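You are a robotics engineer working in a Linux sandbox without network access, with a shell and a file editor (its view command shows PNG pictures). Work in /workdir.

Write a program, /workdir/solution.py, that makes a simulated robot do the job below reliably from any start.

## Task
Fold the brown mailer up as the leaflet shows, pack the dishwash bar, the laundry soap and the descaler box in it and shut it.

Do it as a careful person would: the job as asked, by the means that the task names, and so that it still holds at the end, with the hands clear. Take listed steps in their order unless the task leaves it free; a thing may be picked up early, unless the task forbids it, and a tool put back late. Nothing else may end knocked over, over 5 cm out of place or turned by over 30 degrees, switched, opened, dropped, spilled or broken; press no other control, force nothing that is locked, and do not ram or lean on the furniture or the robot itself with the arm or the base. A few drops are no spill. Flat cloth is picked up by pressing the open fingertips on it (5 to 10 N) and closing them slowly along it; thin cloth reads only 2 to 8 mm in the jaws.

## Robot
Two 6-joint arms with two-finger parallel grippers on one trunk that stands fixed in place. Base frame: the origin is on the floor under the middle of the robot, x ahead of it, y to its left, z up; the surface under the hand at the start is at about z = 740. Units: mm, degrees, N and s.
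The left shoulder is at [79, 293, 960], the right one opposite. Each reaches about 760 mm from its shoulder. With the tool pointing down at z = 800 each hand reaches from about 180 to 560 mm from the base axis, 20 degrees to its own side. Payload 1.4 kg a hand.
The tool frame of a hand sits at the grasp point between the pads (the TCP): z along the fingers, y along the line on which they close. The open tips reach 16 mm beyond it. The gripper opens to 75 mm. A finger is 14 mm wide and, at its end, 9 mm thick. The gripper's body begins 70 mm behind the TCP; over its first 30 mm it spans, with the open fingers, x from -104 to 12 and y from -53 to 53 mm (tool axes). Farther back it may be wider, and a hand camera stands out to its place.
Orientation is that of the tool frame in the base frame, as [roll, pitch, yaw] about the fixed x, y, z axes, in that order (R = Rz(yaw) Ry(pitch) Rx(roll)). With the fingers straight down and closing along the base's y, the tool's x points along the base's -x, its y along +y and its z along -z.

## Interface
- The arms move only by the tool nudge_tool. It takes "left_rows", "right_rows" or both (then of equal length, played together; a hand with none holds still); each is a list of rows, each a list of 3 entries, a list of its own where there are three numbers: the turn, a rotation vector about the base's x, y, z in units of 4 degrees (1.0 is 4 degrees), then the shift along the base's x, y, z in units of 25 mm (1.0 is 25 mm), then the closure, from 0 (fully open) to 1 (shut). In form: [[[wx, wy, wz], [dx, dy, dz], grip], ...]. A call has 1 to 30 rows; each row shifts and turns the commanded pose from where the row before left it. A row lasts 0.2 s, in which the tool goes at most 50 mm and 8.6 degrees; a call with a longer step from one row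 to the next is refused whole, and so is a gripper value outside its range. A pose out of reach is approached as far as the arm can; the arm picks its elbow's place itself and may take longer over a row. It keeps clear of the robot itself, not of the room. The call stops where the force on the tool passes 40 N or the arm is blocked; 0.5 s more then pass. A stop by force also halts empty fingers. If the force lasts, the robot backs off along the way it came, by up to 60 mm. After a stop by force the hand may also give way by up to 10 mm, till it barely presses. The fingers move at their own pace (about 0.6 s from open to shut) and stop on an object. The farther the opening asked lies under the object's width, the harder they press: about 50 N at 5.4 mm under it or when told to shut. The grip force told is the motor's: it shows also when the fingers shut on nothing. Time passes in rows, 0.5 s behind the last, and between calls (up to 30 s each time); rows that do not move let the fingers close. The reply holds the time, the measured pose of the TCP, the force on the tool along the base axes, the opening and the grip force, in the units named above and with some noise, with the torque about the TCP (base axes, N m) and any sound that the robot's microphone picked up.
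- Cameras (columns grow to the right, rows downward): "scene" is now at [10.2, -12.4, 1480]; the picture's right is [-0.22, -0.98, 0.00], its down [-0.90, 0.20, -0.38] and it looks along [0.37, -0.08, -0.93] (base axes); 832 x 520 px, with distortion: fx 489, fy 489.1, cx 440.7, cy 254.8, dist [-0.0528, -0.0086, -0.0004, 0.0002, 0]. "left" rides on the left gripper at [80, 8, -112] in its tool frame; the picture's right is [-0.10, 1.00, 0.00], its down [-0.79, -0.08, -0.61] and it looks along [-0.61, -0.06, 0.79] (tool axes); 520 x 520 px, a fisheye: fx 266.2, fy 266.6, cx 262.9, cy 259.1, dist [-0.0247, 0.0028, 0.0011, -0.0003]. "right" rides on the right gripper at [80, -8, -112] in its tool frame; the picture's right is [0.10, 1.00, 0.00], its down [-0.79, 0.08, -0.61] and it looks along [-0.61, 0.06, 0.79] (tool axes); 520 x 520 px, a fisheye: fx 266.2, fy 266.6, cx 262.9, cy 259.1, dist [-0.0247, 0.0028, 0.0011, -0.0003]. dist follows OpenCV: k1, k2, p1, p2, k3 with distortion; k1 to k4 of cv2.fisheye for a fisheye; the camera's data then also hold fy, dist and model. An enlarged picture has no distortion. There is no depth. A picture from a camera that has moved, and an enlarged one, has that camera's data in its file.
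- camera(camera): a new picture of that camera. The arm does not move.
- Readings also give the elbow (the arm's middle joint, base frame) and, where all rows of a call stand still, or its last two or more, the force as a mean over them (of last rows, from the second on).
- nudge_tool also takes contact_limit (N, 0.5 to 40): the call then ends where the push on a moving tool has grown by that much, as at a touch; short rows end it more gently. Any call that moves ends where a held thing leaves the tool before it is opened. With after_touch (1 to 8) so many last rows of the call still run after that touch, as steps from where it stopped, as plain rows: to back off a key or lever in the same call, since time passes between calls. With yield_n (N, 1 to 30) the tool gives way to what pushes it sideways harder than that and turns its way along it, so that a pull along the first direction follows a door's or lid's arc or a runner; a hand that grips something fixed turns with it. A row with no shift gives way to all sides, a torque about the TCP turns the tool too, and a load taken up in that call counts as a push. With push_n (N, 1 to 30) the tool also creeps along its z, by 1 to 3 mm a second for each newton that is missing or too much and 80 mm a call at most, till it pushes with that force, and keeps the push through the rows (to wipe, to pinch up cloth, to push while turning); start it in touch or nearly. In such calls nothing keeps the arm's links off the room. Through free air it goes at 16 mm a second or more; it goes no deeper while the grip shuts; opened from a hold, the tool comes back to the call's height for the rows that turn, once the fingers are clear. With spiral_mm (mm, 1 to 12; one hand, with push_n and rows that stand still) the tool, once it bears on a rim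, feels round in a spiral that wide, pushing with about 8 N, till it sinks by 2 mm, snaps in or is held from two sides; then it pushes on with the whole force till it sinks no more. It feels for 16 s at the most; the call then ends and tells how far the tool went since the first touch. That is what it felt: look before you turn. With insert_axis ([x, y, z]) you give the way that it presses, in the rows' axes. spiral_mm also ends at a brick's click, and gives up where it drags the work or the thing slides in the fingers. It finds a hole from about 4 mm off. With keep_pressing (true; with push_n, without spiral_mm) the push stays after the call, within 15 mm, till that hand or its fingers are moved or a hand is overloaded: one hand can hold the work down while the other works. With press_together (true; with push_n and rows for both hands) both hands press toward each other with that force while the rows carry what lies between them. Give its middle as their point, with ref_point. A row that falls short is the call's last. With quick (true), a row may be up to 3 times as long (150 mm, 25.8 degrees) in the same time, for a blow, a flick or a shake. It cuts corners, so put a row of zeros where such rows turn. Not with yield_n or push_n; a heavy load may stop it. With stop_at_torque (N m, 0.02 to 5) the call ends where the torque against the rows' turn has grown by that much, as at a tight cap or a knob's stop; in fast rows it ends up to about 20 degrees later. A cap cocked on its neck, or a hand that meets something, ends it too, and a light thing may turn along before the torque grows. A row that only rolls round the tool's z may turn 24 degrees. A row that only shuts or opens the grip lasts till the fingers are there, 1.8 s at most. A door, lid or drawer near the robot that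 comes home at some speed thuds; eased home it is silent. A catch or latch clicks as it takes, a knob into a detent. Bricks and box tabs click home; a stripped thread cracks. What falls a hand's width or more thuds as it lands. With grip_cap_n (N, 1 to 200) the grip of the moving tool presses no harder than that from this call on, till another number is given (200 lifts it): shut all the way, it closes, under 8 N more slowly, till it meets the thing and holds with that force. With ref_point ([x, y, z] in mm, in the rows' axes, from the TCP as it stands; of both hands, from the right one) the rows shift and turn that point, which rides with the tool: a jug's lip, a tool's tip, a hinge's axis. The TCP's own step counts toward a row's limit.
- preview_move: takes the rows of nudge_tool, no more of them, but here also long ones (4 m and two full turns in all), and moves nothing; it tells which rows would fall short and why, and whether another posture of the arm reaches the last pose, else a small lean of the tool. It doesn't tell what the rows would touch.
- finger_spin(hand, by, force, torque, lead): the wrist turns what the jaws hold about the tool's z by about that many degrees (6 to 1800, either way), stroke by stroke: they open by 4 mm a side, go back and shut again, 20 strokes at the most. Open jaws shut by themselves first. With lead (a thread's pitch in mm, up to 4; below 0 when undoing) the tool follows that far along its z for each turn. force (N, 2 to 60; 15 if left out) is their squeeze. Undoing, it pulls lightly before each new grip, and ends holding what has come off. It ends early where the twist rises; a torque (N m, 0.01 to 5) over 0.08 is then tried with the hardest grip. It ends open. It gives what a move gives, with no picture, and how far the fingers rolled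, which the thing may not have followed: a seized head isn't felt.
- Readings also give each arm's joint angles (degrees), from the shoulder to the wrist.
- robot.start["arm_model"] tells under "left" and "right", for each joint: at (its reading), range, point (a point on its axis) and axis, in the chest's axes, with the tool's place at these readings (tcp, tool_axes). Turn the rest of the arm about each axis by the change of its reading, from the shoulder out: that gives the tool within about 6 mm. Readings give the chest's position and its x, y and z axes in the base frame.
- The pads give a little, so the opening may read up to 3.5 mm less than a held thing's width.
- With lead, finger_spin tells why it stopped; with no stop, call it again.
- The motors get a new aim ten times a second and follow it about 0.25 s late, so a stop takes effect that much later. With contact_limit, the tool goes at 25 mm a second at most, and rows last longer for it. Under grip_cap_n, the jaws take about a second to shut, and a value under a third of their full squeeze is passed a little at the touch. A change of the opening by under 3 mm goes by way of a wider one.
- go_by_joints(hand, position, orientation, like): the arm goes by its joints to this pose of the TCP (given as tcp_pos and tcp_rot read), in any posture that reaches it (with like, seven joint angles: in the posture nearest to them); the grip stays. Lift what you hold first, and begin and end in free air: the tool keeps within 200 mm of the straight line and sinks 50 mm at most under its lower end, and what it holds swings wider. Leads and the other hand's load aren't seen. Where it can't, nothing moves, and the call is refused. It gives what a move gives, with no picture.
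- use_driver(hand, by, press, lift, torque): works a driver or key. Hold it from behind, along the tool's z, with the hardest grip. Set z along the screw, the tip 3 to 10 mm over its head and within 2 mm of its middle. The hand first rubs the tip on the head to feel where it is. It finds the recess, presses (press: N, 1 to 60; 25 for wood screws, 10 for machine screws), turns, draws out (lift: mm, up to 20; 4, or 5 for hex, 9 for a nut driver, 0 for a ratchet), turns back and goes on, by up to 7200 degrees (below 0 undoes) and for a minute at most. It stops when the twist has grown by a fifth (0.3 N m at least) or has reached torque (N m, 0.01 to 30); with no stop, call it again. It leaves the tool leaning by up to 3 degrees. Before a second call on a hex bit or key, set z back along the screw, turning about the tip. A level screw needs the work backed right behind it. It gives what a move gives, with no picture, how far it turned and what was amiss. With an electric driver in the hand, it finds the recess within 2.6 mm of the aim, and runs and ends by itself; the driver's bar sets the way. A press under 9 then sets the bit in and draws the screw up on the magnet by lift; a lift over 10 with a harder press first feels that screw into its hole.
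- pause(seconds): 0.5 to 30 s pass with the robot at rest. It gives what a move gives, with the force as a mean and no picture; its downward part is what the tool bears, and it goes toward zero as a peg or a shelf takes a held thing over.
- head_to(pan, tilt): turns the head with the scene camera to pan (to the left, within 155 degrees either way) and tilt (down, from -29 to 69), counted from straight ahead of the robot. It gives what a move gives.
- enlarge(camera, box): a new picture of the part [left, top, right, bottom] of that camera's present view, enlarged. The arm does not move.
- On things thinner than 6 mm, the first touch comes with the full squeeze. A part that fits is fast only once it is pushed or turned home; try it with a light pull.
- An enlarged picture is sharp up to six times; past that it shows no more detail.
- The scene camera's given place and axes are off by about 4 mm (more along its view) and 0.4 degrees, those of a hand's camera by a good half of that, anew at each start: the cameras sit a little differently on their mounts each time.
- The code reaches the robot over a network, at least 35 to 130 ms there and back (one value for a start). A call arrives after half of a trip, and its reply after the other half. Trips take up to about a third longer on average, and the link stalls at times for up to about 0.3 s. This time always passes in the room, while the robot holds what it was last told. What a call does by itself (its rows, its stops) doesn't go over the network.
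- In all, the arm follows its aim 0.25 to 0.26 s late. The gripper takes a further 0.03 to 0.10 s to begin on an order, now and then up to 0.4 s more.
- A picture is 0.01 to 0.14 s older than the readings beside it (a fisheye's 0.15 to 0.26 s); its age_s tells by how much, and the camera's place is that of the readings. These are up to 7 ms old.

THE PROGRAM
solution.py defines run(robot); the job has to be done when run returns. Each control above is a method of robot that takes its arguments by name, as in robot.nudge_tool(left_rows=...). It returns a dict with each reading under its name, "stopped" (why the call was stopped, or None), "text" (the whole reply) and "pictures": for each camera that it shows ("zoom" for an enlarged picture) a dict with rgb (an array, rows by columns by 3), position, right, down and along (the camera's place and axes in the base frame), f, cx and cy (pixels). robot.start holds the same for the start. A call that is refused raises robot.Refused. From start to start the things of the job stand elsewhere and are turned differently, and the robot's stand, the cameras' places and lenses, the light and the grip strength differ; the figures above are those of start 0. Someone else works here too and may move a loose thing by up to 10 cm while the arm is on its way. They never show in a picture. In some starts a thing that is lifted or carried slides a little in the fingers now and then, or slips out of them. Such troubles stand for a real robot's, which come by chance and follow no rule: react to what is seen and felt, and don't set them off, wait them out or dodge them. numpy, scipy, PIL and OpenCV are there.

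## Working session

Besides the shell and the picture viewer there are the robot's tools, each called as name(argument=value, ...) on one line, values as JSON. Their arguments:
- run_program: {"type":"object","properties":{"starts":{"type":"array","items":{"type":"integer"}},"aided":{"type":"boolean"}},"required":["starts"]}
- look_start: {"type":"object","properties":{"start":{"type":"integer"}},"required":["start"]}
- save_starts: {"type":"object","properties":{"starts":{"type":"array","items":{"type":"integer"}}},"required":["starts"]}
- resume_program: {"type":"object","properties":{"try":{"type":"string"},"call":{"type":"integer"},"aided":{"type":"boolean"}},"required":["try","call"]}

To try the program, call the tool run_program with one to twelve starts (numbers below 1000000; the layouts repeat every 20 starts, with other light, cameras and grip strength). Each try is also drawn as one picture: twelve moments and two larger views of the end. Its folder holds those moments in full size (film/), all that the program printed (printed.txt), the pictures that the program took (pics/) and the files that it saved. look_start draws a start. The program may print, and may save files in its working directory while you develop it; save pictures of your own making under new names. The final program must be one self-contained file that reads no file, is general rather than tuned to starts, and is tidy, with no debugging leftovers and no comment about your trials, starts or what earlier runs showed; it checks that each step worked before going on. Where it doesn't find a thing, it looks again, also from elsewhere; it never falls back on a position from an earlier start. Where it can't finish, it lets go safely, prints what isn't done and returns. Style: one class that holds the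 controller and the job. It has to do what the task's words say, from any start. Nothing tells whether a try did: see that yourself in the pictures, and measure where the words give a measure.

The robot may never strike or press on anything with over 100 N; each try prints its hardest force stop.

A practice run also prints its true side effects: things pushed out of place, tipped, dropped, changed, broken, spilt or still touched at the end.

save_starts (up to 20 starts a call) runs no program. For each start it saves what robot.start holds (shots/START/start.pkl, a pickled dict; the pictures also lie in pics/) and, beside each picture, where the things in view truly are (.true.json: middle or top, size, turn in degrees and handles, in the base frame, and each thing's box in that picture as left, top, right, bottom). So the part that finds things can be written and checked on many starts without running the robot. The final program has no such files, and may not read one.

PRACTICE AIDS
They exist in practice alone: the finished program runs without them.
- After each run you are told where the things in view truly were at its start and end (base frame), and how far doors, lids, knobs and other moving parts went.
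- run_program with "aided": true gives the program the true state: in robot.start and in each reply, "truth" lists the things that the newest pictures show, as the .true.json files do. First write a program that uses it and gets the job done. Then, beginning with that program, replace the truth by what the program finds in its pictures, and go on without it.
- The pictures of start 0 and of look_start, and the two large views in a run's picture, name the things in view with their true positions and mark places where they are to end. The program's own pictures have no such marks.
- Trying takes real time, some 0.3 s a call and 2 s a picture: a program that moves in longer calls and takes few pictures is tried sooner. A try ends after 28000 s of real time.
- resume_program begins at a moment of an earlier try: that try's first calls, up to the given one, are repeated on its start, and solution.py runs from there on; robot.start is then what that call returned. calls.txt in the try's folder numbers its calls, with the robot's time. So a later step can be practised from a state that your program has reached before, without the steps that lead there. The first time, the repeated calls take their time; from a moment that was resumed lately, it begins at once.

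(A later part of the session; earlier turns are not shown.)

```bash
cd /workdir && ls && wc -l src/*.py dev/*.py && cat src/a_geom.py
```

```text
build.py
cal.py
cal2.py
coll.py
dev
dry.py
ed.py
kin.py
lg.py
mont.py
pics
plan.py
runs
shots
show.sh
solution.py
src
start0
t_find.py
tipcal.py
tmp
tools.py
vis.py
  360 src/a_geom.py
  304 src/b_ctrl.py
  272 src/c_job.py
   66 src/dev.py
  161 dev/base.py
   25 dev/e1.py
   29 dev/e2.py
   24 dev/e3.py
   18 dev/e4.py
   22 dev/e5.py
   11 dev/e6.py
   19 dev/e7.py
   26 dev/lib1.py
   37 dev/lib2.py
   22 dev/x1.py
   26 dev/x10.py
    5 dev/x11.py
    3 dev/x2.py
   26 dev/x3.py
    8 dev/x4.py
   23 dev/x5.py
   14 dev/x6.py
   50 dev/x7.py
   15 dev/x8.py
    6 dev/x9.py
 1572 total
"""Folds a roll-end mailer, packs three products in it and shuts it.

Lengths are in mm and angles in degrees. The mailer's frame has its origin on the table under
the middle of the floor panel, x to the right, y toward the lid and z up.
"""
import re
from collections import namedtuple
from itertools import product

import cv2
import numpy as np
from scipy.ndimage import map_coordinates
from scipy.spatial.transform import Rotation

HANDS = ("left", "right")
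SIDE = {"left": -1, "right": 1}
OTHER = {"left": "right", "right": "left"}
TABLE_Z = 740.0
WORK_PLACE = (362.0, -100.0)                  # x and yaw at which the hands reach the front wall and the sides
TIP = np.array([0.0, 0.0, 16.0])             # end of the fingers in the tool frame
TIP_CORNER = np.array([6.5, 0.0, 14.0])      # the corner of it that the hand's camera sees
JOINTS = [0, 1, 3, 4, 5, 6]                  # the entries of a joint reading that move
STIFFNESS = np.array([340, 400, 400, 14, 14, 13.0])   # of the joints, N m / rad
UP = np.array([0.0, 0.0, 1.0])
# Each product's length and width, the colour channel that rules its pack, and its place across the box.
PRODUCTS = {"descaler box": (70, 50, 0, 58), "dishwash bar": (75, 48, 1, -58), "laundry soap": (80, 45, 2, 0)}
RULING = ((1, 1.9, 1.9), (1.2, 1, 1.55), (1.75, 1.15, 1))   # by how much it exceeds red, green and blue

# A point on a hand's way. Without a grip the fingers keep theirs; the force is what the tips exert.
Way = namedtuple("Way", "tips axes grip force", defaults=(None, None))


def turn(axis, degrees):
    """Rotation matrix about an axis."""
    x, y, z = np.asarray(axis, float) / np.linalg.norm(axis)
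    k = np.array([[0, -z, y], [z, 0, -x], [-y, x, 0]])
    a = np.radians(degrees)
    return np.eye(3) + np.sin(a) * k + (1 - np.cos(a)) * k @ k


def turn_vector(matrix):
    """Rotation vector of a matrix, in degrees."""
    return Rotation.from_matrix(matrix).as_rotvec(degrees=True)


def turn_by(vector):
    return Rotation.from_rotvec(vector, degrees=True).as_matrix()


def heading(degrees):
    a = np.radians(degrees)
    return np.array([np.cos(a), np.sin(a), 0.0])


def attitude(spin=0.0, lean=0.0, toward=90.0):
    """Tool axes: fingers down, the camera toward -y turned by spin, the tips leading by lean."""
    return (turn(heading(toward - 90), lean) @ turn(UP, spin + 90) @ np.diag([-1.0, 1, -1]))


def pad_way(point, axes, facing, opening, force=None):
    """The Way that puts the tip of the pad that faces a direction at a point."""
    across = axes[:, 1] * np.sign(axes[:, 1] @ facing)
    return Way(point + across * opening / 2, axes, 1 - opening / 75, force)


def swing(out, up, degrees):
    """The direction of a flap that is folded so far from out toward up, and that of its motion."""
    cos, sin, _ = heading(degrees)
    return cos * out + sin * up, cos * up - sin * out


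def blank_panels():
    """The die cut: name -> (parent, point on the crease, outward direction, outline)."""
    corner = [(70 + 22 * np.cos(a), 292.5 + 22 * np.sin(a)) for a in np.linspace(0, np.pi / 2, 5)]
    panels = {
        "floor": (None, None, None, [(-108.2, -66.5), (108.2, -66.5), (108.2, 66.5), (-108.2, 66.5)]),
        "front": ("floor", (0, -66.5), (0, -1),
                  [(-105, -66.5), (-105, -128.8), (-11, -128.8), (-7.8, -121), (0, -117.8),
                   (7.8, -121), (11, -128.8), (105, -128.8), (105, -66.5)]),
        "back": ("floor", (0, 66.5), (0, 1), [(-105, 66.5), (105, 66.5), (105, 129.5), (-105, 129.5)]),
        "lid": ("back", (0, 129.5), (0, 1), [(-97, 129.5), (97, 129.5), (97, 258.5), (-97, 258.5)]),
        "tuck": ("lid", (0, 258.5), (0, 1),
                 [(92, 258.5)] + corner + [(-x, y) for x, y in corner[::-1]] + [(-92, 258.5)]),
    }
    ear = [(105, 69.5), (163, 69.5), (167, 73), (167, 110.5), (142, 123.5), (105, 127)]
    wing = [(97, 250), (150, 232), (150, 185), (141, 169), (132, 156), (123, 145), (115, 138),
            (107, 133.5), (97, 131)]
    inner = [(177.8, 63.5), (238.5, 60.5), (238.5, 48), (241.5, 47), (241.5, 22), (238.5, 21)]
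    for hand, s in SIDE.items():
        for name, parent, crease, outline in (
                ("back ear", "back", 105, ear),
                ("front ear", "front", 105, [(x, -y) for x, y in ear]),
                ("wing", "lid", 97, wing),
                ("outer", "floor", 108.2, [(108.2, -67.5), (171.3, -67.5), (171.3, 67.5), (108.2, 67.5)]),
                ("top", f"{hand} outer", 171.3, [(171.3, -63.5), (177.8, -63.5), (177.8, 63.5), (171.3, 63.5)]),
                ("inner", f"{hand} top", 177.8, inner + [(x, -y) for x, y in inner[::-1]])):
            panels[f"{hand} {name}"] = (parent, (s * crease, 0), (s, 0), [(s * x, y) for x, y in outline])
    return panels


def rim_of(outline, step=5.0):
    """An outline as a fine polygon, with sample points on it and their anticlockwise tangents."""
    a = np.c_[np.array(outline, float), np.zeros(len(outline))]
    b = np.roll(a, -1, 0)
    sense = np.sign(np.cross(a, b)[:, 2].sum())
    polygon, points, tangents = [], [], []
    for p, q in zip(a, b):
        length = np.linalg.norm(q - p)
        n = max(1, round(length / step))
        polygon += [p + (q - p) * k / n for k in range(n)]
        if length > 7:
            points += [p + (q - p) * (k + 0.5) / n for k in range(n)]
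            tangents += [sense * (q - p) / length] * n
    return np.array(polygon), np.array(points).reshape(-1, 3), np.array(tangents).reshape(-1, 3)


PANELS = blank_panels()
RIMS = {name: rim_of(panel[3]) for name, panel in PANELS.items()}


def panel_frames(angles):
    """For each panel, the turn and shift from the flat die cut into the mailer's frame."""
    frames = {"floor": (np.eye(3), 1.5 * UP)}
    for name, (parent, crease, out, _) in list(PANELS.items())[1:]:
        fold = turn([out[1], -out[0], 0], angles.get(name, 0.0))
        crease = np.array([*crease, 0.0])
        axes, origin = frames[parent]
        frames[name] = (axes @ fold, origin + axes @ (crease - fold @ crease))
    return frames


def hinge(name, at, angles):
    """A point on a panel's crease, that far along it, the panel's direction when flat, and its inside."""
    parent, crease, out, _ = PANELS[name]
    axes, origin = panel_frames(angles)[parent]
    return axes @ (np.array([*crease, 0.0]) + at * np.abs([out[1], out[0], 0])) + origin, axes @ [*out, 0], axes[:, 2]


def hangs_on(name, ancestor):
    return name is not None and (name == ancestor or hangs_on(PANELS[name][0], ancestor))


def project(view, points):
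    """Pixels of points that are given in the base frame."""
    x, y, z = np.moveaxis((np.asarray(points) - view["position"]) @ view["axes"], -1, 0)
    k = view.get("dist")
    if view.get("model") == "fisheye":
        r = np.hypot(x, y) + 1e-9
        a = np.arctan2(r, z)
        scale = a * (1 + k[0] * a**2 + k[1] * a**4 + k[2] * a**6 + k[3] * a**8) / r
        x, y = x * scale, y * scale
    else:
        x, y = x / z, y / z
        if k is not None:
            r2 = np.minimum(x * x + y * y, 2.0)
            scale = 1 + k[0] * r2 + k[1] * r2**2 + k[4] * r2**3
            x, y = (x * scale + 2 * k[2] * x * y + k[3] * (r2 + 2 * x * x),
                    y * scale + k[2] * (r2 + 2 * y * y) + 2 * k[3] * x * y)
    return np.stack([view["cx"] + view["f"] * x, view["cy"] + view.get("fy", view["f"]) * y], -1)


def rays(view, pixels):
    """Unit directions in the base frame through these pixels."""
    pixels = np.asarray(pixels, float).reshape(-1, 1, 2)
    matrix = np.array([[view["f"], 0, view["cx"]], [0, view.get("fy", view["f"]), view["cy"]], [0, 0, 1]])
    undistort = cv2.fisheye.undistortPoints if view.get("model") == "fisheye" else cv2.undistortPoints
    xy = undistort(pixels, matrix, np.array(view.get("dist", np.zeros(5)), float))[:, 0]
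    d = np.c_[xy, np.ones(len(xy))] @ view["axes"].T
    return d / np.linalg.norm(d, axis=1)[:, None]


def sample(image, pixels):
    return map_coordinates(image, [pixels[..., 1], pixels[..., 0]], order=1, mode="nearest")


def as_view(picture):
    """A picture with its camera's axes as a matrix, its brightness and its brownness."""
    view = {k: v for k, v in picture.items() if v is not None}
    view["position"] = np.array(picture["position"], float)
    view["axes"] = Rotation.from_matrix(
        np.array([picture["right"], picture["down"], picture["along"]], float).T).as_matrix()
    smooth = cv2.GaussianBlur(np.asarray(picture["rgb"], np.float32), (0, 0), 0.7) + 4
    view["light"] = smooth.mean(2)
    view["brown"] = np.log(smooth[..., 0] / smooth[..., 2])
    view["red"] = np.log(smooth[..., 0] / smooth[..., 1])
    return view


def silhouette(view, pose, angles):
    """Points on the mailer's outline as this view would show it.

    Gives their places in the base frame, their outward normals in the picture and their panels.
    """
    mask = np.zeros(view["light"].shape, np.uint8)
    points, tangents, normals, names = [], [], [], []
    for name, (axes, origin) in panel_frames(angles).items():
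        axes, origin = pose[0] @ axes, pose[0] @ origin + pose[1]
        polygon, rim, along = RIMS[name]
        pixels = np.clip(project(view, polygon @ axes.T + origin), -3000, 3000)
        cv2.fillPoly(mask, [np.round(pixels * 8).astype(np.int32)], 1, shift=3)
        points.append(rim @ axes.T + origin)
        tangents.append(along @ axes.T)
        normals.append(np.tile(axes[:, 2], (len(rim), 1)))
        names += [name] * len(rim)
    points, tangents, normals = map(np.vstack, (points, tangents, normals))
    pixels = project(view, points)
    along = project(view, points + tangents) - pixels
    out = np.c_[along[:, 1], -along[:, 0]] / (np.linalg.norm(along, axis=1)[:, None] + 1e-9)

    def sense(direction):
        return np.sign(((project(view, points + direction) - pixels) * out).sum(1))[:, None]

    out = out * sense(np.cross(tangents, normals))
    points = points + 1.5 * normals * sense(normals)
    pixels = project(view, points)
    size = np.array(mask.shape[::-1])
    free = ((pixels > 8) & (pixels < size - 9)).all(1) & (np.linalg.norm(along, axis=1) > 0.2)
    for distance in (3, 6):
        u, v = np.clip(np.round(pixels + out * distance).astype(int), 0, size - 1).T
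        free &= mask[v, u] == 0
    return points[free], out[free], np.array(names)[free]


def card_edges(view, pixels, normals, reach):
    """How far along each normal the card ends, and whether it does so within reach."""
    steps = np.arange(-reach - 4, reach + 4.1, 0.5)
    line = pixels[:, None] + normals[:, None] * steps[None, :, None]
    brown, light = sample(view["brown"], line), sample(view["light"], line)
    total = np.c_[np.zeros(len(line)), np.cumsum(brown, 1)]
    at = np.arange(8, len(steps) - 8)
    drop = (total[:, at] - total[:, at - 6] - total[:, at + 7] + total[:, at + 1]) / 6
    dim = np.minimum(light[:, at - 6], light[:, at + 6])
    bright = np.maximum(light[:, at - 6], light[:, at + 6])
    drop = np.where((dim > 0.4 * bright) & (dim > 28) & (drop < 0.8), drop, 0)
    best = (np.minimum(drop, 0.5) * (1 - 0.3 * np.abs(steps[at]) / reach)).argmax(1)
    row, column = np.arange(len(line))[:, None], at[best][:, None]
    inside = brown[row, column - np.arange(5, 8)].mean(1, keepdims=True)
    outside = brown[row, column + np.arange(5, 8)].mean(1, keepdims=True)
    share = np.clip((brown[row, column + np.arange(-4, 5)] - outside) / np.maximum(inside - outside, 0.05), 0, 1)
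    return steps[at[best]] + (share.sum(1) - 4.5) / 2, drop[row[:, 0], best] > 0.13


def fit_outline(view, pose, angles, pivot, spread, loose, reaches):
    """Fits the mailer's outline to a view.

    The unknowns are a shift and a turn about the pivot, with the prior covariance spread, and
    the creases in loose (name -> standard deviation).
    """
    prior = np.diag(np.r_[np.zeros(6), [1 / s**2 for s in loose.values()]])
    prior[:6, :6] = np.linalg.inv(spread)
    x = np.zeros(len(prior))
    fit = {"found": 0, "share": 0.0}
    for reach in reaches:
        rotation = turn_by(x[3:6])
        now = (rotation @ pose[0], rotation @ (pose[1] - pivot) + pivot + x[:3])
        bent = {**angles, **{name: angles.get(name, 0) + a for name, a in zip(loose, x[6:])}}
        points, normals, names = silhouette(view, now, bent)
        pixels = project(view, points)
        lit = np.minimum(sample(view["light"], pixels + 3 * normals), sample(view["light"], pixels - 3 * normals))
        lit = lit > 0.45 * np.percentile(view["light"], 80)
        if lit.sum() < 12:
            return {"found": 0, "share": 0.0}
        offset, seen = card_edges(view, pixels, normals, reach)
        slope = np.stack([((project(view, points + 0.1 * e) - pixels) * normals).sum(1) * 10 for e in np.eye(3)], 1)
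        columns = [slope, np.radians(np.cross(points - pivot - x[:3], slope))]
        frames = panel_frames(bent)
        for name in loose:
            _, crease, out, _ = PANELS[name]
            axes, origin = now[0] @ frames[name][0], now[0] @ frames[name][1] + now[1]
            sweep = np.cross(axes @ [out[1], -out[0], 0], points - origin - axes @ [*crease, 0])
            moved = np.isin(names, [n for n in PANELS if hangs_on(n, name)])
            columns.append(np.radians((sweep * slope).sum(1) * moved)[:, None])
        jacobian, step = np.hstack(columns), np.zeros(len(x))
        for k in range(1, 7):
            miss = jacobian @ step - offset
            weight = 0.25 * seen / (1 + (miss / max(0.8, reach * 0.62**k))**2)**2
            information = jacobian.T @ (jacobian * weight[:, None]) + prior
            step -= np.linalg.solve(information, jacobian.T @ (weight * miss) + prior @ (x + step))
        x += step
        good = seen & (np.abs(jacobian @ step - offset) < 1.5)
        fit = {"pose": now, "angles": bent, "change": x[:6], "spread": np.linalg.inv(information)[:6, :6],
               "found": int(good.sum()), "share": (good & lit).sum() / lit.sum(),
               "names": names, "good": good, "lit": lit, "pixels": pixels + normals * offset[:, None]}
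    return fit


def search_outline(view, pose, angles, span, twist):
    """The place on the table, within span and twist of a pose, that suits a view best."""
    points, normals, _ = silhouette(view, pose, angles)
    rim = (points - pose[1]) @ pose[0]
    ahead = rays(view, project(view, points) + 8 * normals) - rays(view, project(view, points))
    ahead = ahead / np.linalg.norm(ahead, axis=1)[:, None] @ pose[0]
    keep = slice(None, None, max(1, len(rim) // 120))
    rim, ahead = rim[keep], ahead[keep]
    usable = (view["light"] > 0.3 * np.percentile(view["light"], 80)) & (view["brown"] > 0) & (view["red"] < 0.6)
    brown = cv2.GaussianBlur(np.clip(view["brown"], 0, 1.2), (0, 0), 1.5)
    size = np.array(brown.shape[::-1])

    def at(image, places):
        u, v = np.moveaxis(np.clip(np.round(project(view, places)).astype(int), 0, size - 1), -1, 0)
        return image[v, u]

    best = pose
    for step, margin in ((16, 14), (5, 6)):
        grid = np.arange(-span, span + 1, step)
        shifts = np.array([(x, y, 0) for x in grid for y in grid])[:, None] + best[1]
        trials = []
        for angle in np.arange(-twist, twist + 0.1, step / 4):
            axes = turn(UP, angle) @ best[0]
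            inside, outside = (shifts + (rim + s * margin * ahead) @ axes.T for s in (-1, 1))
            drop = np.clip(at(brown, inside) - at(brown, outside), -0.25, 0.25)
            score = (drop * (at(usable, inside) & at(usable, outside))).mean(1)
            trials.append((score.max(), axes, shifts[score.argmax(), 0]))
        best = max(trials, key=lambda trial: trial[0])[1:]
        span, twist = 15, 5
    return best


def fingertip_pixel(view, place, direction):
    """The pixel of the dark fingertip that is expected at a place, or None."""
    centre = project(view, place)
    along = project(view, place + direction) - centre
    along /= np.linalg.norm(along)
    across = np.array([-along[1], along[0]])
    scale = view["f"] / np.linalg.norm(place - view["position"])
    steps = np.arange(-10, 10, 0.1) * scale
    patch = sample(np.asarray(view["rgb"], np.float32).max(2),
                   centre + steps[:, None, None] * along + steps[None, :, None] * across)
    dark, bright = np.percentile(patch[:15], 8), np.median(patch[-40:])
    count, labels = cv2.connectedComponents((patch < (dark + bright) / 2).astype(np.uint8))
    if count < 2 or bright < 1.8 * dark or not labels[0].any():
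        return None
    finger = labels == np.bincount(labels[0][labels[0] > 0]).argmax()
    end = np.flatnonzero(finger.sum(1) >= 6).max()
    columns = np.nonzero(finger[max(end - 10, 0):end + 1])[1]
    if end > len(steps) - 10 or np.ptp(columns) > 45:
        return None
    return centre + steps[end] * along + steps[columns].mean() * across


def find_product(view, name, centre, span, height=TABLE_Z + 12):
    """A product's middle and the heading of its long side, looked for within span of a place."""
    length, width, channel, _ = PRODUCTS[name]
    steps = np.arange(-span, span + 1.0)
    x, y = np.meshgrid(centre[0] + steps, centre[1] + steps)
    pixels = project(view, np.stack([x, y, np.full_like(x, height)], -1)).astype(np.float32)
    top = cv2.remap(np.asarray(view["rgb"]), pixels[..., 0], pixels[..., 1], cv2.INTER_LINEAR)
    top = cv2.GaussianBlur(top.astype(np.float32), (0, 0), 1.0) + 4
    mask = (top[..., [channel]] >= top * RULING[channel]).all(2).astype(np.uint8)
    mask = cv2.morphologyEx(mask, cv2.MORPH_OPEN, np.ones((3, 3)))
    mask = cv2.morphologyEx(mask, cv2.MORPH_CLOSE, cv2.getStructuringElement(cv2.MORPH_ELLIPSE, (27, 27)))
    best, least = None, 22.0
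    for contour in cv2.findContours(mask, cv2.RETR_EXTERNAL, cv2.CHAIN_APPROX_SIMPLE)[0]:
        (u, v), (a, b), angle = cv2.minAreaRect(contour)
        miss = np.hypot(max(a, b) - length - 2, min(a, b) - width - 2)
        if miss < least and cv2.contourArea(cv2.convexHull(contour)) > 0.8 * a * b:
            best, least = (np.array([centre[0] + u - span, centre[1] + v - span, height]), angle + 90 * (a < b)), miss
    return best
```

```bash
cd /workdir && cat src/b_ctrl.py
```

```text
class MailerPacker:
    """Controller and job.

    One Kalman filter holds the joint offsets of both arms, the scene camera's error and the
    mailer's place. Each hand works in the mailer's frame as its own camera saw that last.
    """

    SLOT = {"left": slice(0, 6), "right": slice(6, 12), "scene": slice(12, 18), "mailer": slice(18, 21)}

    def __init__(self, robot):
        self.robot = robot
        self.reading = robot.start
        self.chest = np.array(robot.start["chest position"], float)
        self.state = np.zeros(21)
        self.covariance = np.diag(np.array([2.0] * 12 + [4, 4, 6, 0.4, 0.4, 0.4] + [50, 50, 20])**2)
        self.angles = {}
        self.aim = {hand: self.read_pose(hand) for hand in HANDS}
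        self.grip = {hand: 0.0 for hand in HANDS}
        self.frame, self.mount, self.pins = {}, {}, {}
        self.tip_shift = {hand: np.zeros(3) for hand in HANDS}
        for hand in HANDS:
            view, (axes, place) = as_view(robot.start["pictures"][hand]), self.aim[hand]
            self.mount[hand] = (axes.T @ view["axes"], axes.T @ (view["position"] - place))

    # Kinematics. A pose is (axes, place); "read" poses are the motors', the others are true.

    def read_pose(self, hand):
        return (Rotation.from_euler("xyz", self.reading[f"{hand}_tcp_rot"], degrees=True).as_matrix(),
                np.array(self.reading[f"{hand}_tcp_pos"], float))

    def forward(self, hand, joints):
        """The tool's pose at these joint angles, and the Jacobian of its tips (per degree)."""
        model = self.robot.start["arm_model"][hand]
        axes, shift, points, directions = np.eye(3), self.chest, [], []
        for index, angle in zip(JOINTS, joints):
            point, axis = np.array(model["point"][index]), model["axis"][index]
            points.append(axes @ point + shift)
            directions.append(axes @ axis)
            rotation = turn(axis, angle - model["at"][index])
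            axes, shift = axes @ rotation, shift + axes @ (point - rotation @ point)
        pose = (axes @ np.array(model["tool_axes"]).T, axes @ model["tcp"] + shift)
        lever = pose[1] + pose[0] @ TIP - np.array(points)
        return pose, np.vstack([np.radians(np.cross(directions, lever)).T, np.array(directions).T])

    def inverse(self, hand, pose, margin=0.0, offsets=0.0):
        """Joint angles for a pose, kept that far inside their ranges, and how far they miss it."""
        low, high = np.array(self.robot.start["arm_model"][hand]["range"], float)[JOINTS].T + offsets
        joints = np.array(self.reading[f"{hand}_joint angles"], float)[JOINTS]
        joints[2] = max(joints[2], 45)
        weight = np.array([1, 1, 1, 3.5, 3.5, 3.5])
        for _ in range(40):
            (axes, place), jacobian = self.forward(hand, joints)
            miss = weight * np.r_[pose[1] + pose[0] @ TIP - place - axes @ TIP, turn_vector(pose[0] @ axes.T)]
            if np.linalg.norm(miss) < 0.03:
                break
            jacobian = jacobian * weight[:, None]
            step = np.linalg.solve(jacobian.T @ jacobian + 0.01 * np.eye(6), jacobian.T @ miss)
            joints = joints + step * min(1, 30 / np.abs(step).max())
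            joints[5] = (joints[5] + 180) % 360 - 180
            joints[:5] = np.clip(joints, low + margin, high - margin)[:5]
        return joints, np.linalg.norm(miss) + max(0, abs(joints[5]) - high[5] + margin)

    def offset_pose(self, hand, pose, sense, force=None):
        """A read pose made true (sense 1), or the aim for a true pose and a force on the tips (-1)."""
        joints, _ = self.inverse(hand, pose)
        (axes, place), jacobian = self.forward(hand, joints)
        joints = joints + sense * self.state[self.SLOT[hand]]
        if force is not None:
            joints += np.degrees(np.degrees(jacobian[:3].T @ force) / 1000 / STIFFNESS)
        (new_axes, new_place), _ = self.forward(hand, joints)
        return Rotation.from_matrix(new_axes @ axes.T @ pose[0]).as_matrix(), pose[1] + new_place - place

    def mailer_pose(self):
        x, y, yaw = self.state[self.SLOT["mailer"]]
        return turn(UP, yaw), np.array([x, y, TABLE_Z])

    def to_base(self, hand, tips, axes):
        """The tool's pose in the base frame for its tips' place and axes in the mailer's frame."""
        frame_axes, origin = self.frame.get(hand) or self.mailer_pose()
        return frame_axes @ axes, frame_axes @ (np.asarray(tips, float) - axes @ TIP) + origin

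    def where(self, hand, pose=None):
        """The place of the fingertips and the tool's axes in the mailer's frame."""
        frame_axes, origin = self.frame.get(hand) or self.mailer_pose()
        axes, place = self.offset_pose(hand, pose or self.read_pose(hand), 1)
        return frame_axes.T @ (place + axes @ TIP - origin), frame_axes.T @ axes

    def aimed(self, hand):
        """Where the fingertips would be in the mailer's frame if nothing held them back."""
        return self.where(hand, self.aim[hand])[0]

    def lag(self, hand):
        return self.where(hand)[0] - self.aimed(hand)

    def reaches(self, hand, tips, axes):
        joints, miss = self.inverse(hand, self.to_base(hand, tips, axes), margin=6, offsets=self.state[self.SLOT[hand]])
        return miss < 0.5 and joints[2] - self.state[self.SLOT[hand]][2] > 36

    def leaning(self, hand, places, axes, along=None):
        """These axes, leant away from the shoulder or along a line as little as it takes to reach all the places."""
        frame_axes, origin = self.frame.get(hand) or self.mailer_pose()
        shoulder = frame_axes.T @ (self.robot.start["arm_model"][hand]["point"][0] + self.chest - origin)
        outward = np.mean(places, 0) - shoulder
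        if along is not None:
            outward = along * np.sign(along @ outward)
        for lean in range(0, 55, 5):
            leant = turn(np.cross(outward, UP), lean) @ axes
            if all(self.reaches(hand, place, leant) for place in places):
                return leant
        raise RuntimeError(f"the {hand} hand does not reach its work")

    # Motion

    def send(self, poses, step=45.0, restarts=3, **options):
        """Plays read poses (hand -> list of (axes, place, grip)) as rows; False if that is stopped.

        Where the robot halts only because card has slid out of the jaws, the way is taken up again.
        """
        rows, stages = {hand: [] for hand in poses}, []
        for index, stage in enumerate(zip(*poses.values())):
            legs = {}
            for hand, (axes, place, grip) in zip(poses, stage):
                legs[hand] = (turn_vector(axes @ self.aim[hand][0].T), place - self.aim[hand][1], self.grip[hand], grip)
                self.aim[hand], self.grip[hand] = (axes, place), grip
            n = max(max(np.linalg.norm(w) / min(8.0, step / 3), np.linalg.norm(d) / step) for w, d, _, _ in legs.values())
            n = max(1, int(np.ceil(n)))
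            stages += [index] * n
            for hand, (w, d, old, new) in legs.items():
                rows[hand] += [[(w / 4 / n).tolist(), (d / 25 / n).tolist(), float(old + (new - old) * (k + 1) / n)]
                               for k in range(n)]
        for first in range(0, len(stages), 30):
            self.reading = self.robot.nudge_tool(
                **{f"{hand}_rows": rows[hand][first:first + 30] for hand in rows}, **options)
            if self.reading["stopped"]:
                self.aim = {hand: self.read_pose(hand) for hand in HANDS}
                slid = re.search(r"row (\d+).*left the tool", self.reading["stopped"])
                if not (slid and restarts):
                    return False
                row = first + int(slid[1]) - 1
                self.grip.update({hand: rows[hand][row][2] for hand in rows})
                return self.send({hand: poses[hand][stages[row]:] for hand in poses}, step, restarts - 1, **options)
            short = [hand for hand in rows if f"{hand} hand out of reach" in self.reading["text"]]
            if short:
                self.aim.update({hand: self.read_pose(hand) for hand in short})
                return False
        return True

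    def move(self, paths, step=45.0, **options):
        """Moves hands together along paths of Way points in the mailer's frame.

        A hand that pins the card keeps doing so, and leans against the other's push.
        """
        poses = {}
        for hand, path in paths.items():
            self.pins.pop(hand, None)
            poses[hand], pushes, grip = [], [], self.grip[hand]
            for way in (Way(*point) for point in path):
                grip = grip if way.grip is None else way.grip
                pushes.append(np.zeros(3) if way.force is None else self.mailer_pose()[0] @ way.force)
                poses[hand].append((*self.offset_pose(hand, self.to_base(hand, way.tips, way.axes), -1, pushes[-1]), grip))
        for hand, (pose, force) in self.pins.items():
            poses[hand] = [(*self.offset_pose(hand, pose, 0, -force * UP - push * [0.35, 0.35, 0]), self.grip[hand])
                           for push in pushes]
        return self.send(poses, step, **options)

    def go(self, hand, *path, **options):
        """Moves one hand, and gives the job up if it does not get through."""
        if not self.move({hand: path}, **options):
            raise RuntimeError(f"the {hand} hand was stopped on its way")

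    def touch_down(self, hand, place, axes, depth=15.0):
        """Lowers the tips onto the surface expected at a place; gives the height at which they rest."""
        pose = self.to_base(hand, place, axes)
        give = (self.offset_pose(hand, pose, 0, UP)[1] - pose[1])[2]
        step = float(np.clip(14 * give, 1.5, 4.0))
        free = self.reading[f"{hand}_contact_force"][2]
        for aim in np.arange(min(2.5, 5 - 2 * step), -depth, -step):
            self.go(hand, (np.asarray(place) + aim * UP, axes), step=12)
            height = self.where(hand)[0][2]
            if height > place[2] + aim + 2.2 or self.reading[f"{hand}_contact_force"][2] > free + 6:
                return height
        return place[2]

    def rise(self, hand, height):
        """Takes a hand straight up into free air, where it is known to stand at its aim."""
        tips, axes = self.where(hand)
        if tips[2] < height - 5:
            tips[2] = height
            self.go(hand, (tips, self.leaning(hand, [tips], axes)))
        if np.linalg.norm(self.lag(hand)) > 3:
            self.aim[hand] = self.read_pose(hand)

    def travel(self, hand, tips, axes, grip=None, height=110):
        """Takes a hand to a place over the work, turning it the way that its joints can."""
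        self.rise(hand, height)
        here, end = self.where(hand)[0], np.array([*tips[:2], max(tips[2], height)])
        first, last = (self.inverse(hand, pose)[0] for pose in (self.read_pose(hand), self.to_base(hand, end, axes)))
        frame_axes = (self.frame.get(hand) or self.mailer_pose())[0]
        turned = [(here + f * (end - here), frame_axes.T @ self.forward(hand, first + f * (last - first))[0][0], grip)
                  for f in (0.33, 0.67) if np.abs(last - first).max() > 50]
        self.go(hand, *turned, (end, axes, grip), *([(tips, axes)] if tips[2] < height else []))

    # Sight

    def view_of(self, camera, picture=None):
        """A picture with its camera's true pose, a pivot, and how the filter's state moves it."""
        view = as_view(picture or self.robot.camera(camera=camera)["pictures"][camera])
        if camera == "scene":
            error = self.state[self.SLOT["scene"]]
            view["position"] = view["position"] + error[:3]
            view["axes"] = turn_by(error[3:]) @ view["axes"]
            view["pivot"], view["jacobian"] = view["position"], np.eye(6)
            return view
        mount_axes, mount_place = self.mount[camera]
        axes = view["axes"] @ mount_axes.T
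        view["read"] = (axes, view["position"] - axes @ mount_place)
        axes, place = self.offset_pose(camera, view["read"], 1)
        view["tool"] = (axes, place)
        view["axes"], view["position"] = axes @ mount_axes, place + axes @ (mount_place - self.tip_shift[camera])
        view["pivot"] = place + axes @ TIP
        view["jacobian"] = self.forward(camera, self.inverse(camera, view["read"])[0])[1]
        return view

    def enlarged(self, camera, view, points, border):
        """An enlarged view that takes in these points of the base frame."""
        pixels = project(view, points)
        size = np.array(view["light"].shape[::-1])
        middle = (pixels.min(0) + pixels.max(0)) / 2
        half = size * min(0.5, ((np.ptp(pixels, axis=0) / 2 + border) / size).max())
        middle = np.clip(middle, half, size - half)
        box = [int(v) for v in (*(middle - half), *(middle + half))]
        return self.robot.enlarge(camera=camera, box=box)["pictures"]["zoom"]

    def absorb(self, camera, view, slack, loose=None):
        """Fits the mailer to a view and updates the filter. Slack is how far it may have slid."""
        pose = self.mailer_pose()
        covariance = self.covariance.copy()
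        covariance[self.SLOT["mailer"], self.SLOT["mailer"]] += np.diag([slack, slack, slack / 3])**2
        effect = np.zeros((6, 21))
        effect[:, self.SLOT[camera]] = -view["jacobian"]
        effect[:, self.SLOT["mailer"]] = np.array(
            [[1, 0, 0, 0, 0, 0], [0, 1, 0, 0, 0, 0], [*np.radians(np.cross(UP, view["pivot"] - pose[1])), *UP]]).T
        own = [0.3] * 3 + [0.05] * 3 if camera == "scene" else [1.8] * 3 + [0.35] * 3
        spread = effect @ covariance @ effect.T + np.diag(own)**2
        loose = {**{name: 5.0 for name, angle in self.angles.items() if angle}, **(loose or {})}
        unsure = [name for name in loose if loose[name] >= 10]
        best = {"found": 0, "share": 0.0}
        for *steps, reaches in product(*[(0, -1.3, 1.3)] * len(unsure), ((12, 8, 5, 3, 3, 3), (36, 26, 18, 12, 8, 5, 3, 3))):
            guess = {name: self.angles.get(name, 0) + step * loose[name] for name, step in zip(unsure, steps)}
            fit = fit_outline(view, pose, {**self.angles, **guess}, view["pivot"], spread, loose, reaches)
            best = max(best, fit, key=lambda f: f["found"] * f["share"])
            if best["share"] > 0.88:
                break
        if best["found"] < 35 or best["share"] < 0.55:
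            return None
        gain = covariance @ effect.T @ np.linalg.inv(spread)
        self.state = self.state + gain @ best["change"]
        self.covariance = covariance + gain @ (best["spread"] - spread) @ gain.T
        self.angles = best["angles"]
        self.frame = {}
        if camera != "scene":
            axes, place = self.offset_pose(camera, view["read"], 1)
            rotation = axes @ view["tool"][0].T
            self.frame[camera] = (rotation @ best["pose"][0], rotation @ (best["pose"][1] - view["tool"][1]) + place)
        return best

    def survey(self, span=130, twist=40):
        """Searches the scene camera's picture for the mailer."""
        view = self.view_of("scene")
        axes, origin = search_outline(view, self.mailer_pose(), self.angles, span, twist)
        before = self.state.copy()
        self.state[self.SLOT["mailer"]] = [*origin[:2], np.degrees(np.arctan2(axes[1, 0], axes[0, 0]))]
        fit = self.absorb("scene", view, 15)
        if fit is None:
            self.state = before
        return view if fit else None

    def look(self, hand, slack=4.0, loose=None):
        """Finds the mailer with a hand's camera, if need be with the scene camera's help."""
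        fit = self.absorb(hand, self.view_of(hand), slack, loose)
        if fit is None:
            self.survey()
            fit = self.absorb(hand, self.view_of(hand), 10, loose)
        if fit is None:
            raise RuntimeError("the mailer is not seen as it should be")
        return fit

    def find_fingertips(self, hand, view):
        """Measures where the open fingertips are in the hand's camera; False if they don't show."""
        axes, place = view["tool"]
        corners = [place + axes @ (TIP_CORNER + [0, y, 0]) for y in (-38, 38)]
        close = as_view(self.enlarged(hand, view, corners, 26))
        axes, place = view["read"]
        pixels = [fingertip_pixel(close, place + axes @ (TIP_CORNER + [0, y, 0]), axes[:, 2]) for y in (-38, 38)]
        if any(pixel is None for pixel in pixels):
            return False
        a, b = rays(close, pixels) @ axes
        middle = (a + b) / np.linalg.norm(a + b)
        shift = self.mount[hand][1] + middle * 38 / np.tan(np.arccos(a @ b) / 2) - TIP_CORNER
        if np.linalg.norm(shift) > 12:
            return False
        self.tip_shift[hand] = shift
        return True
```

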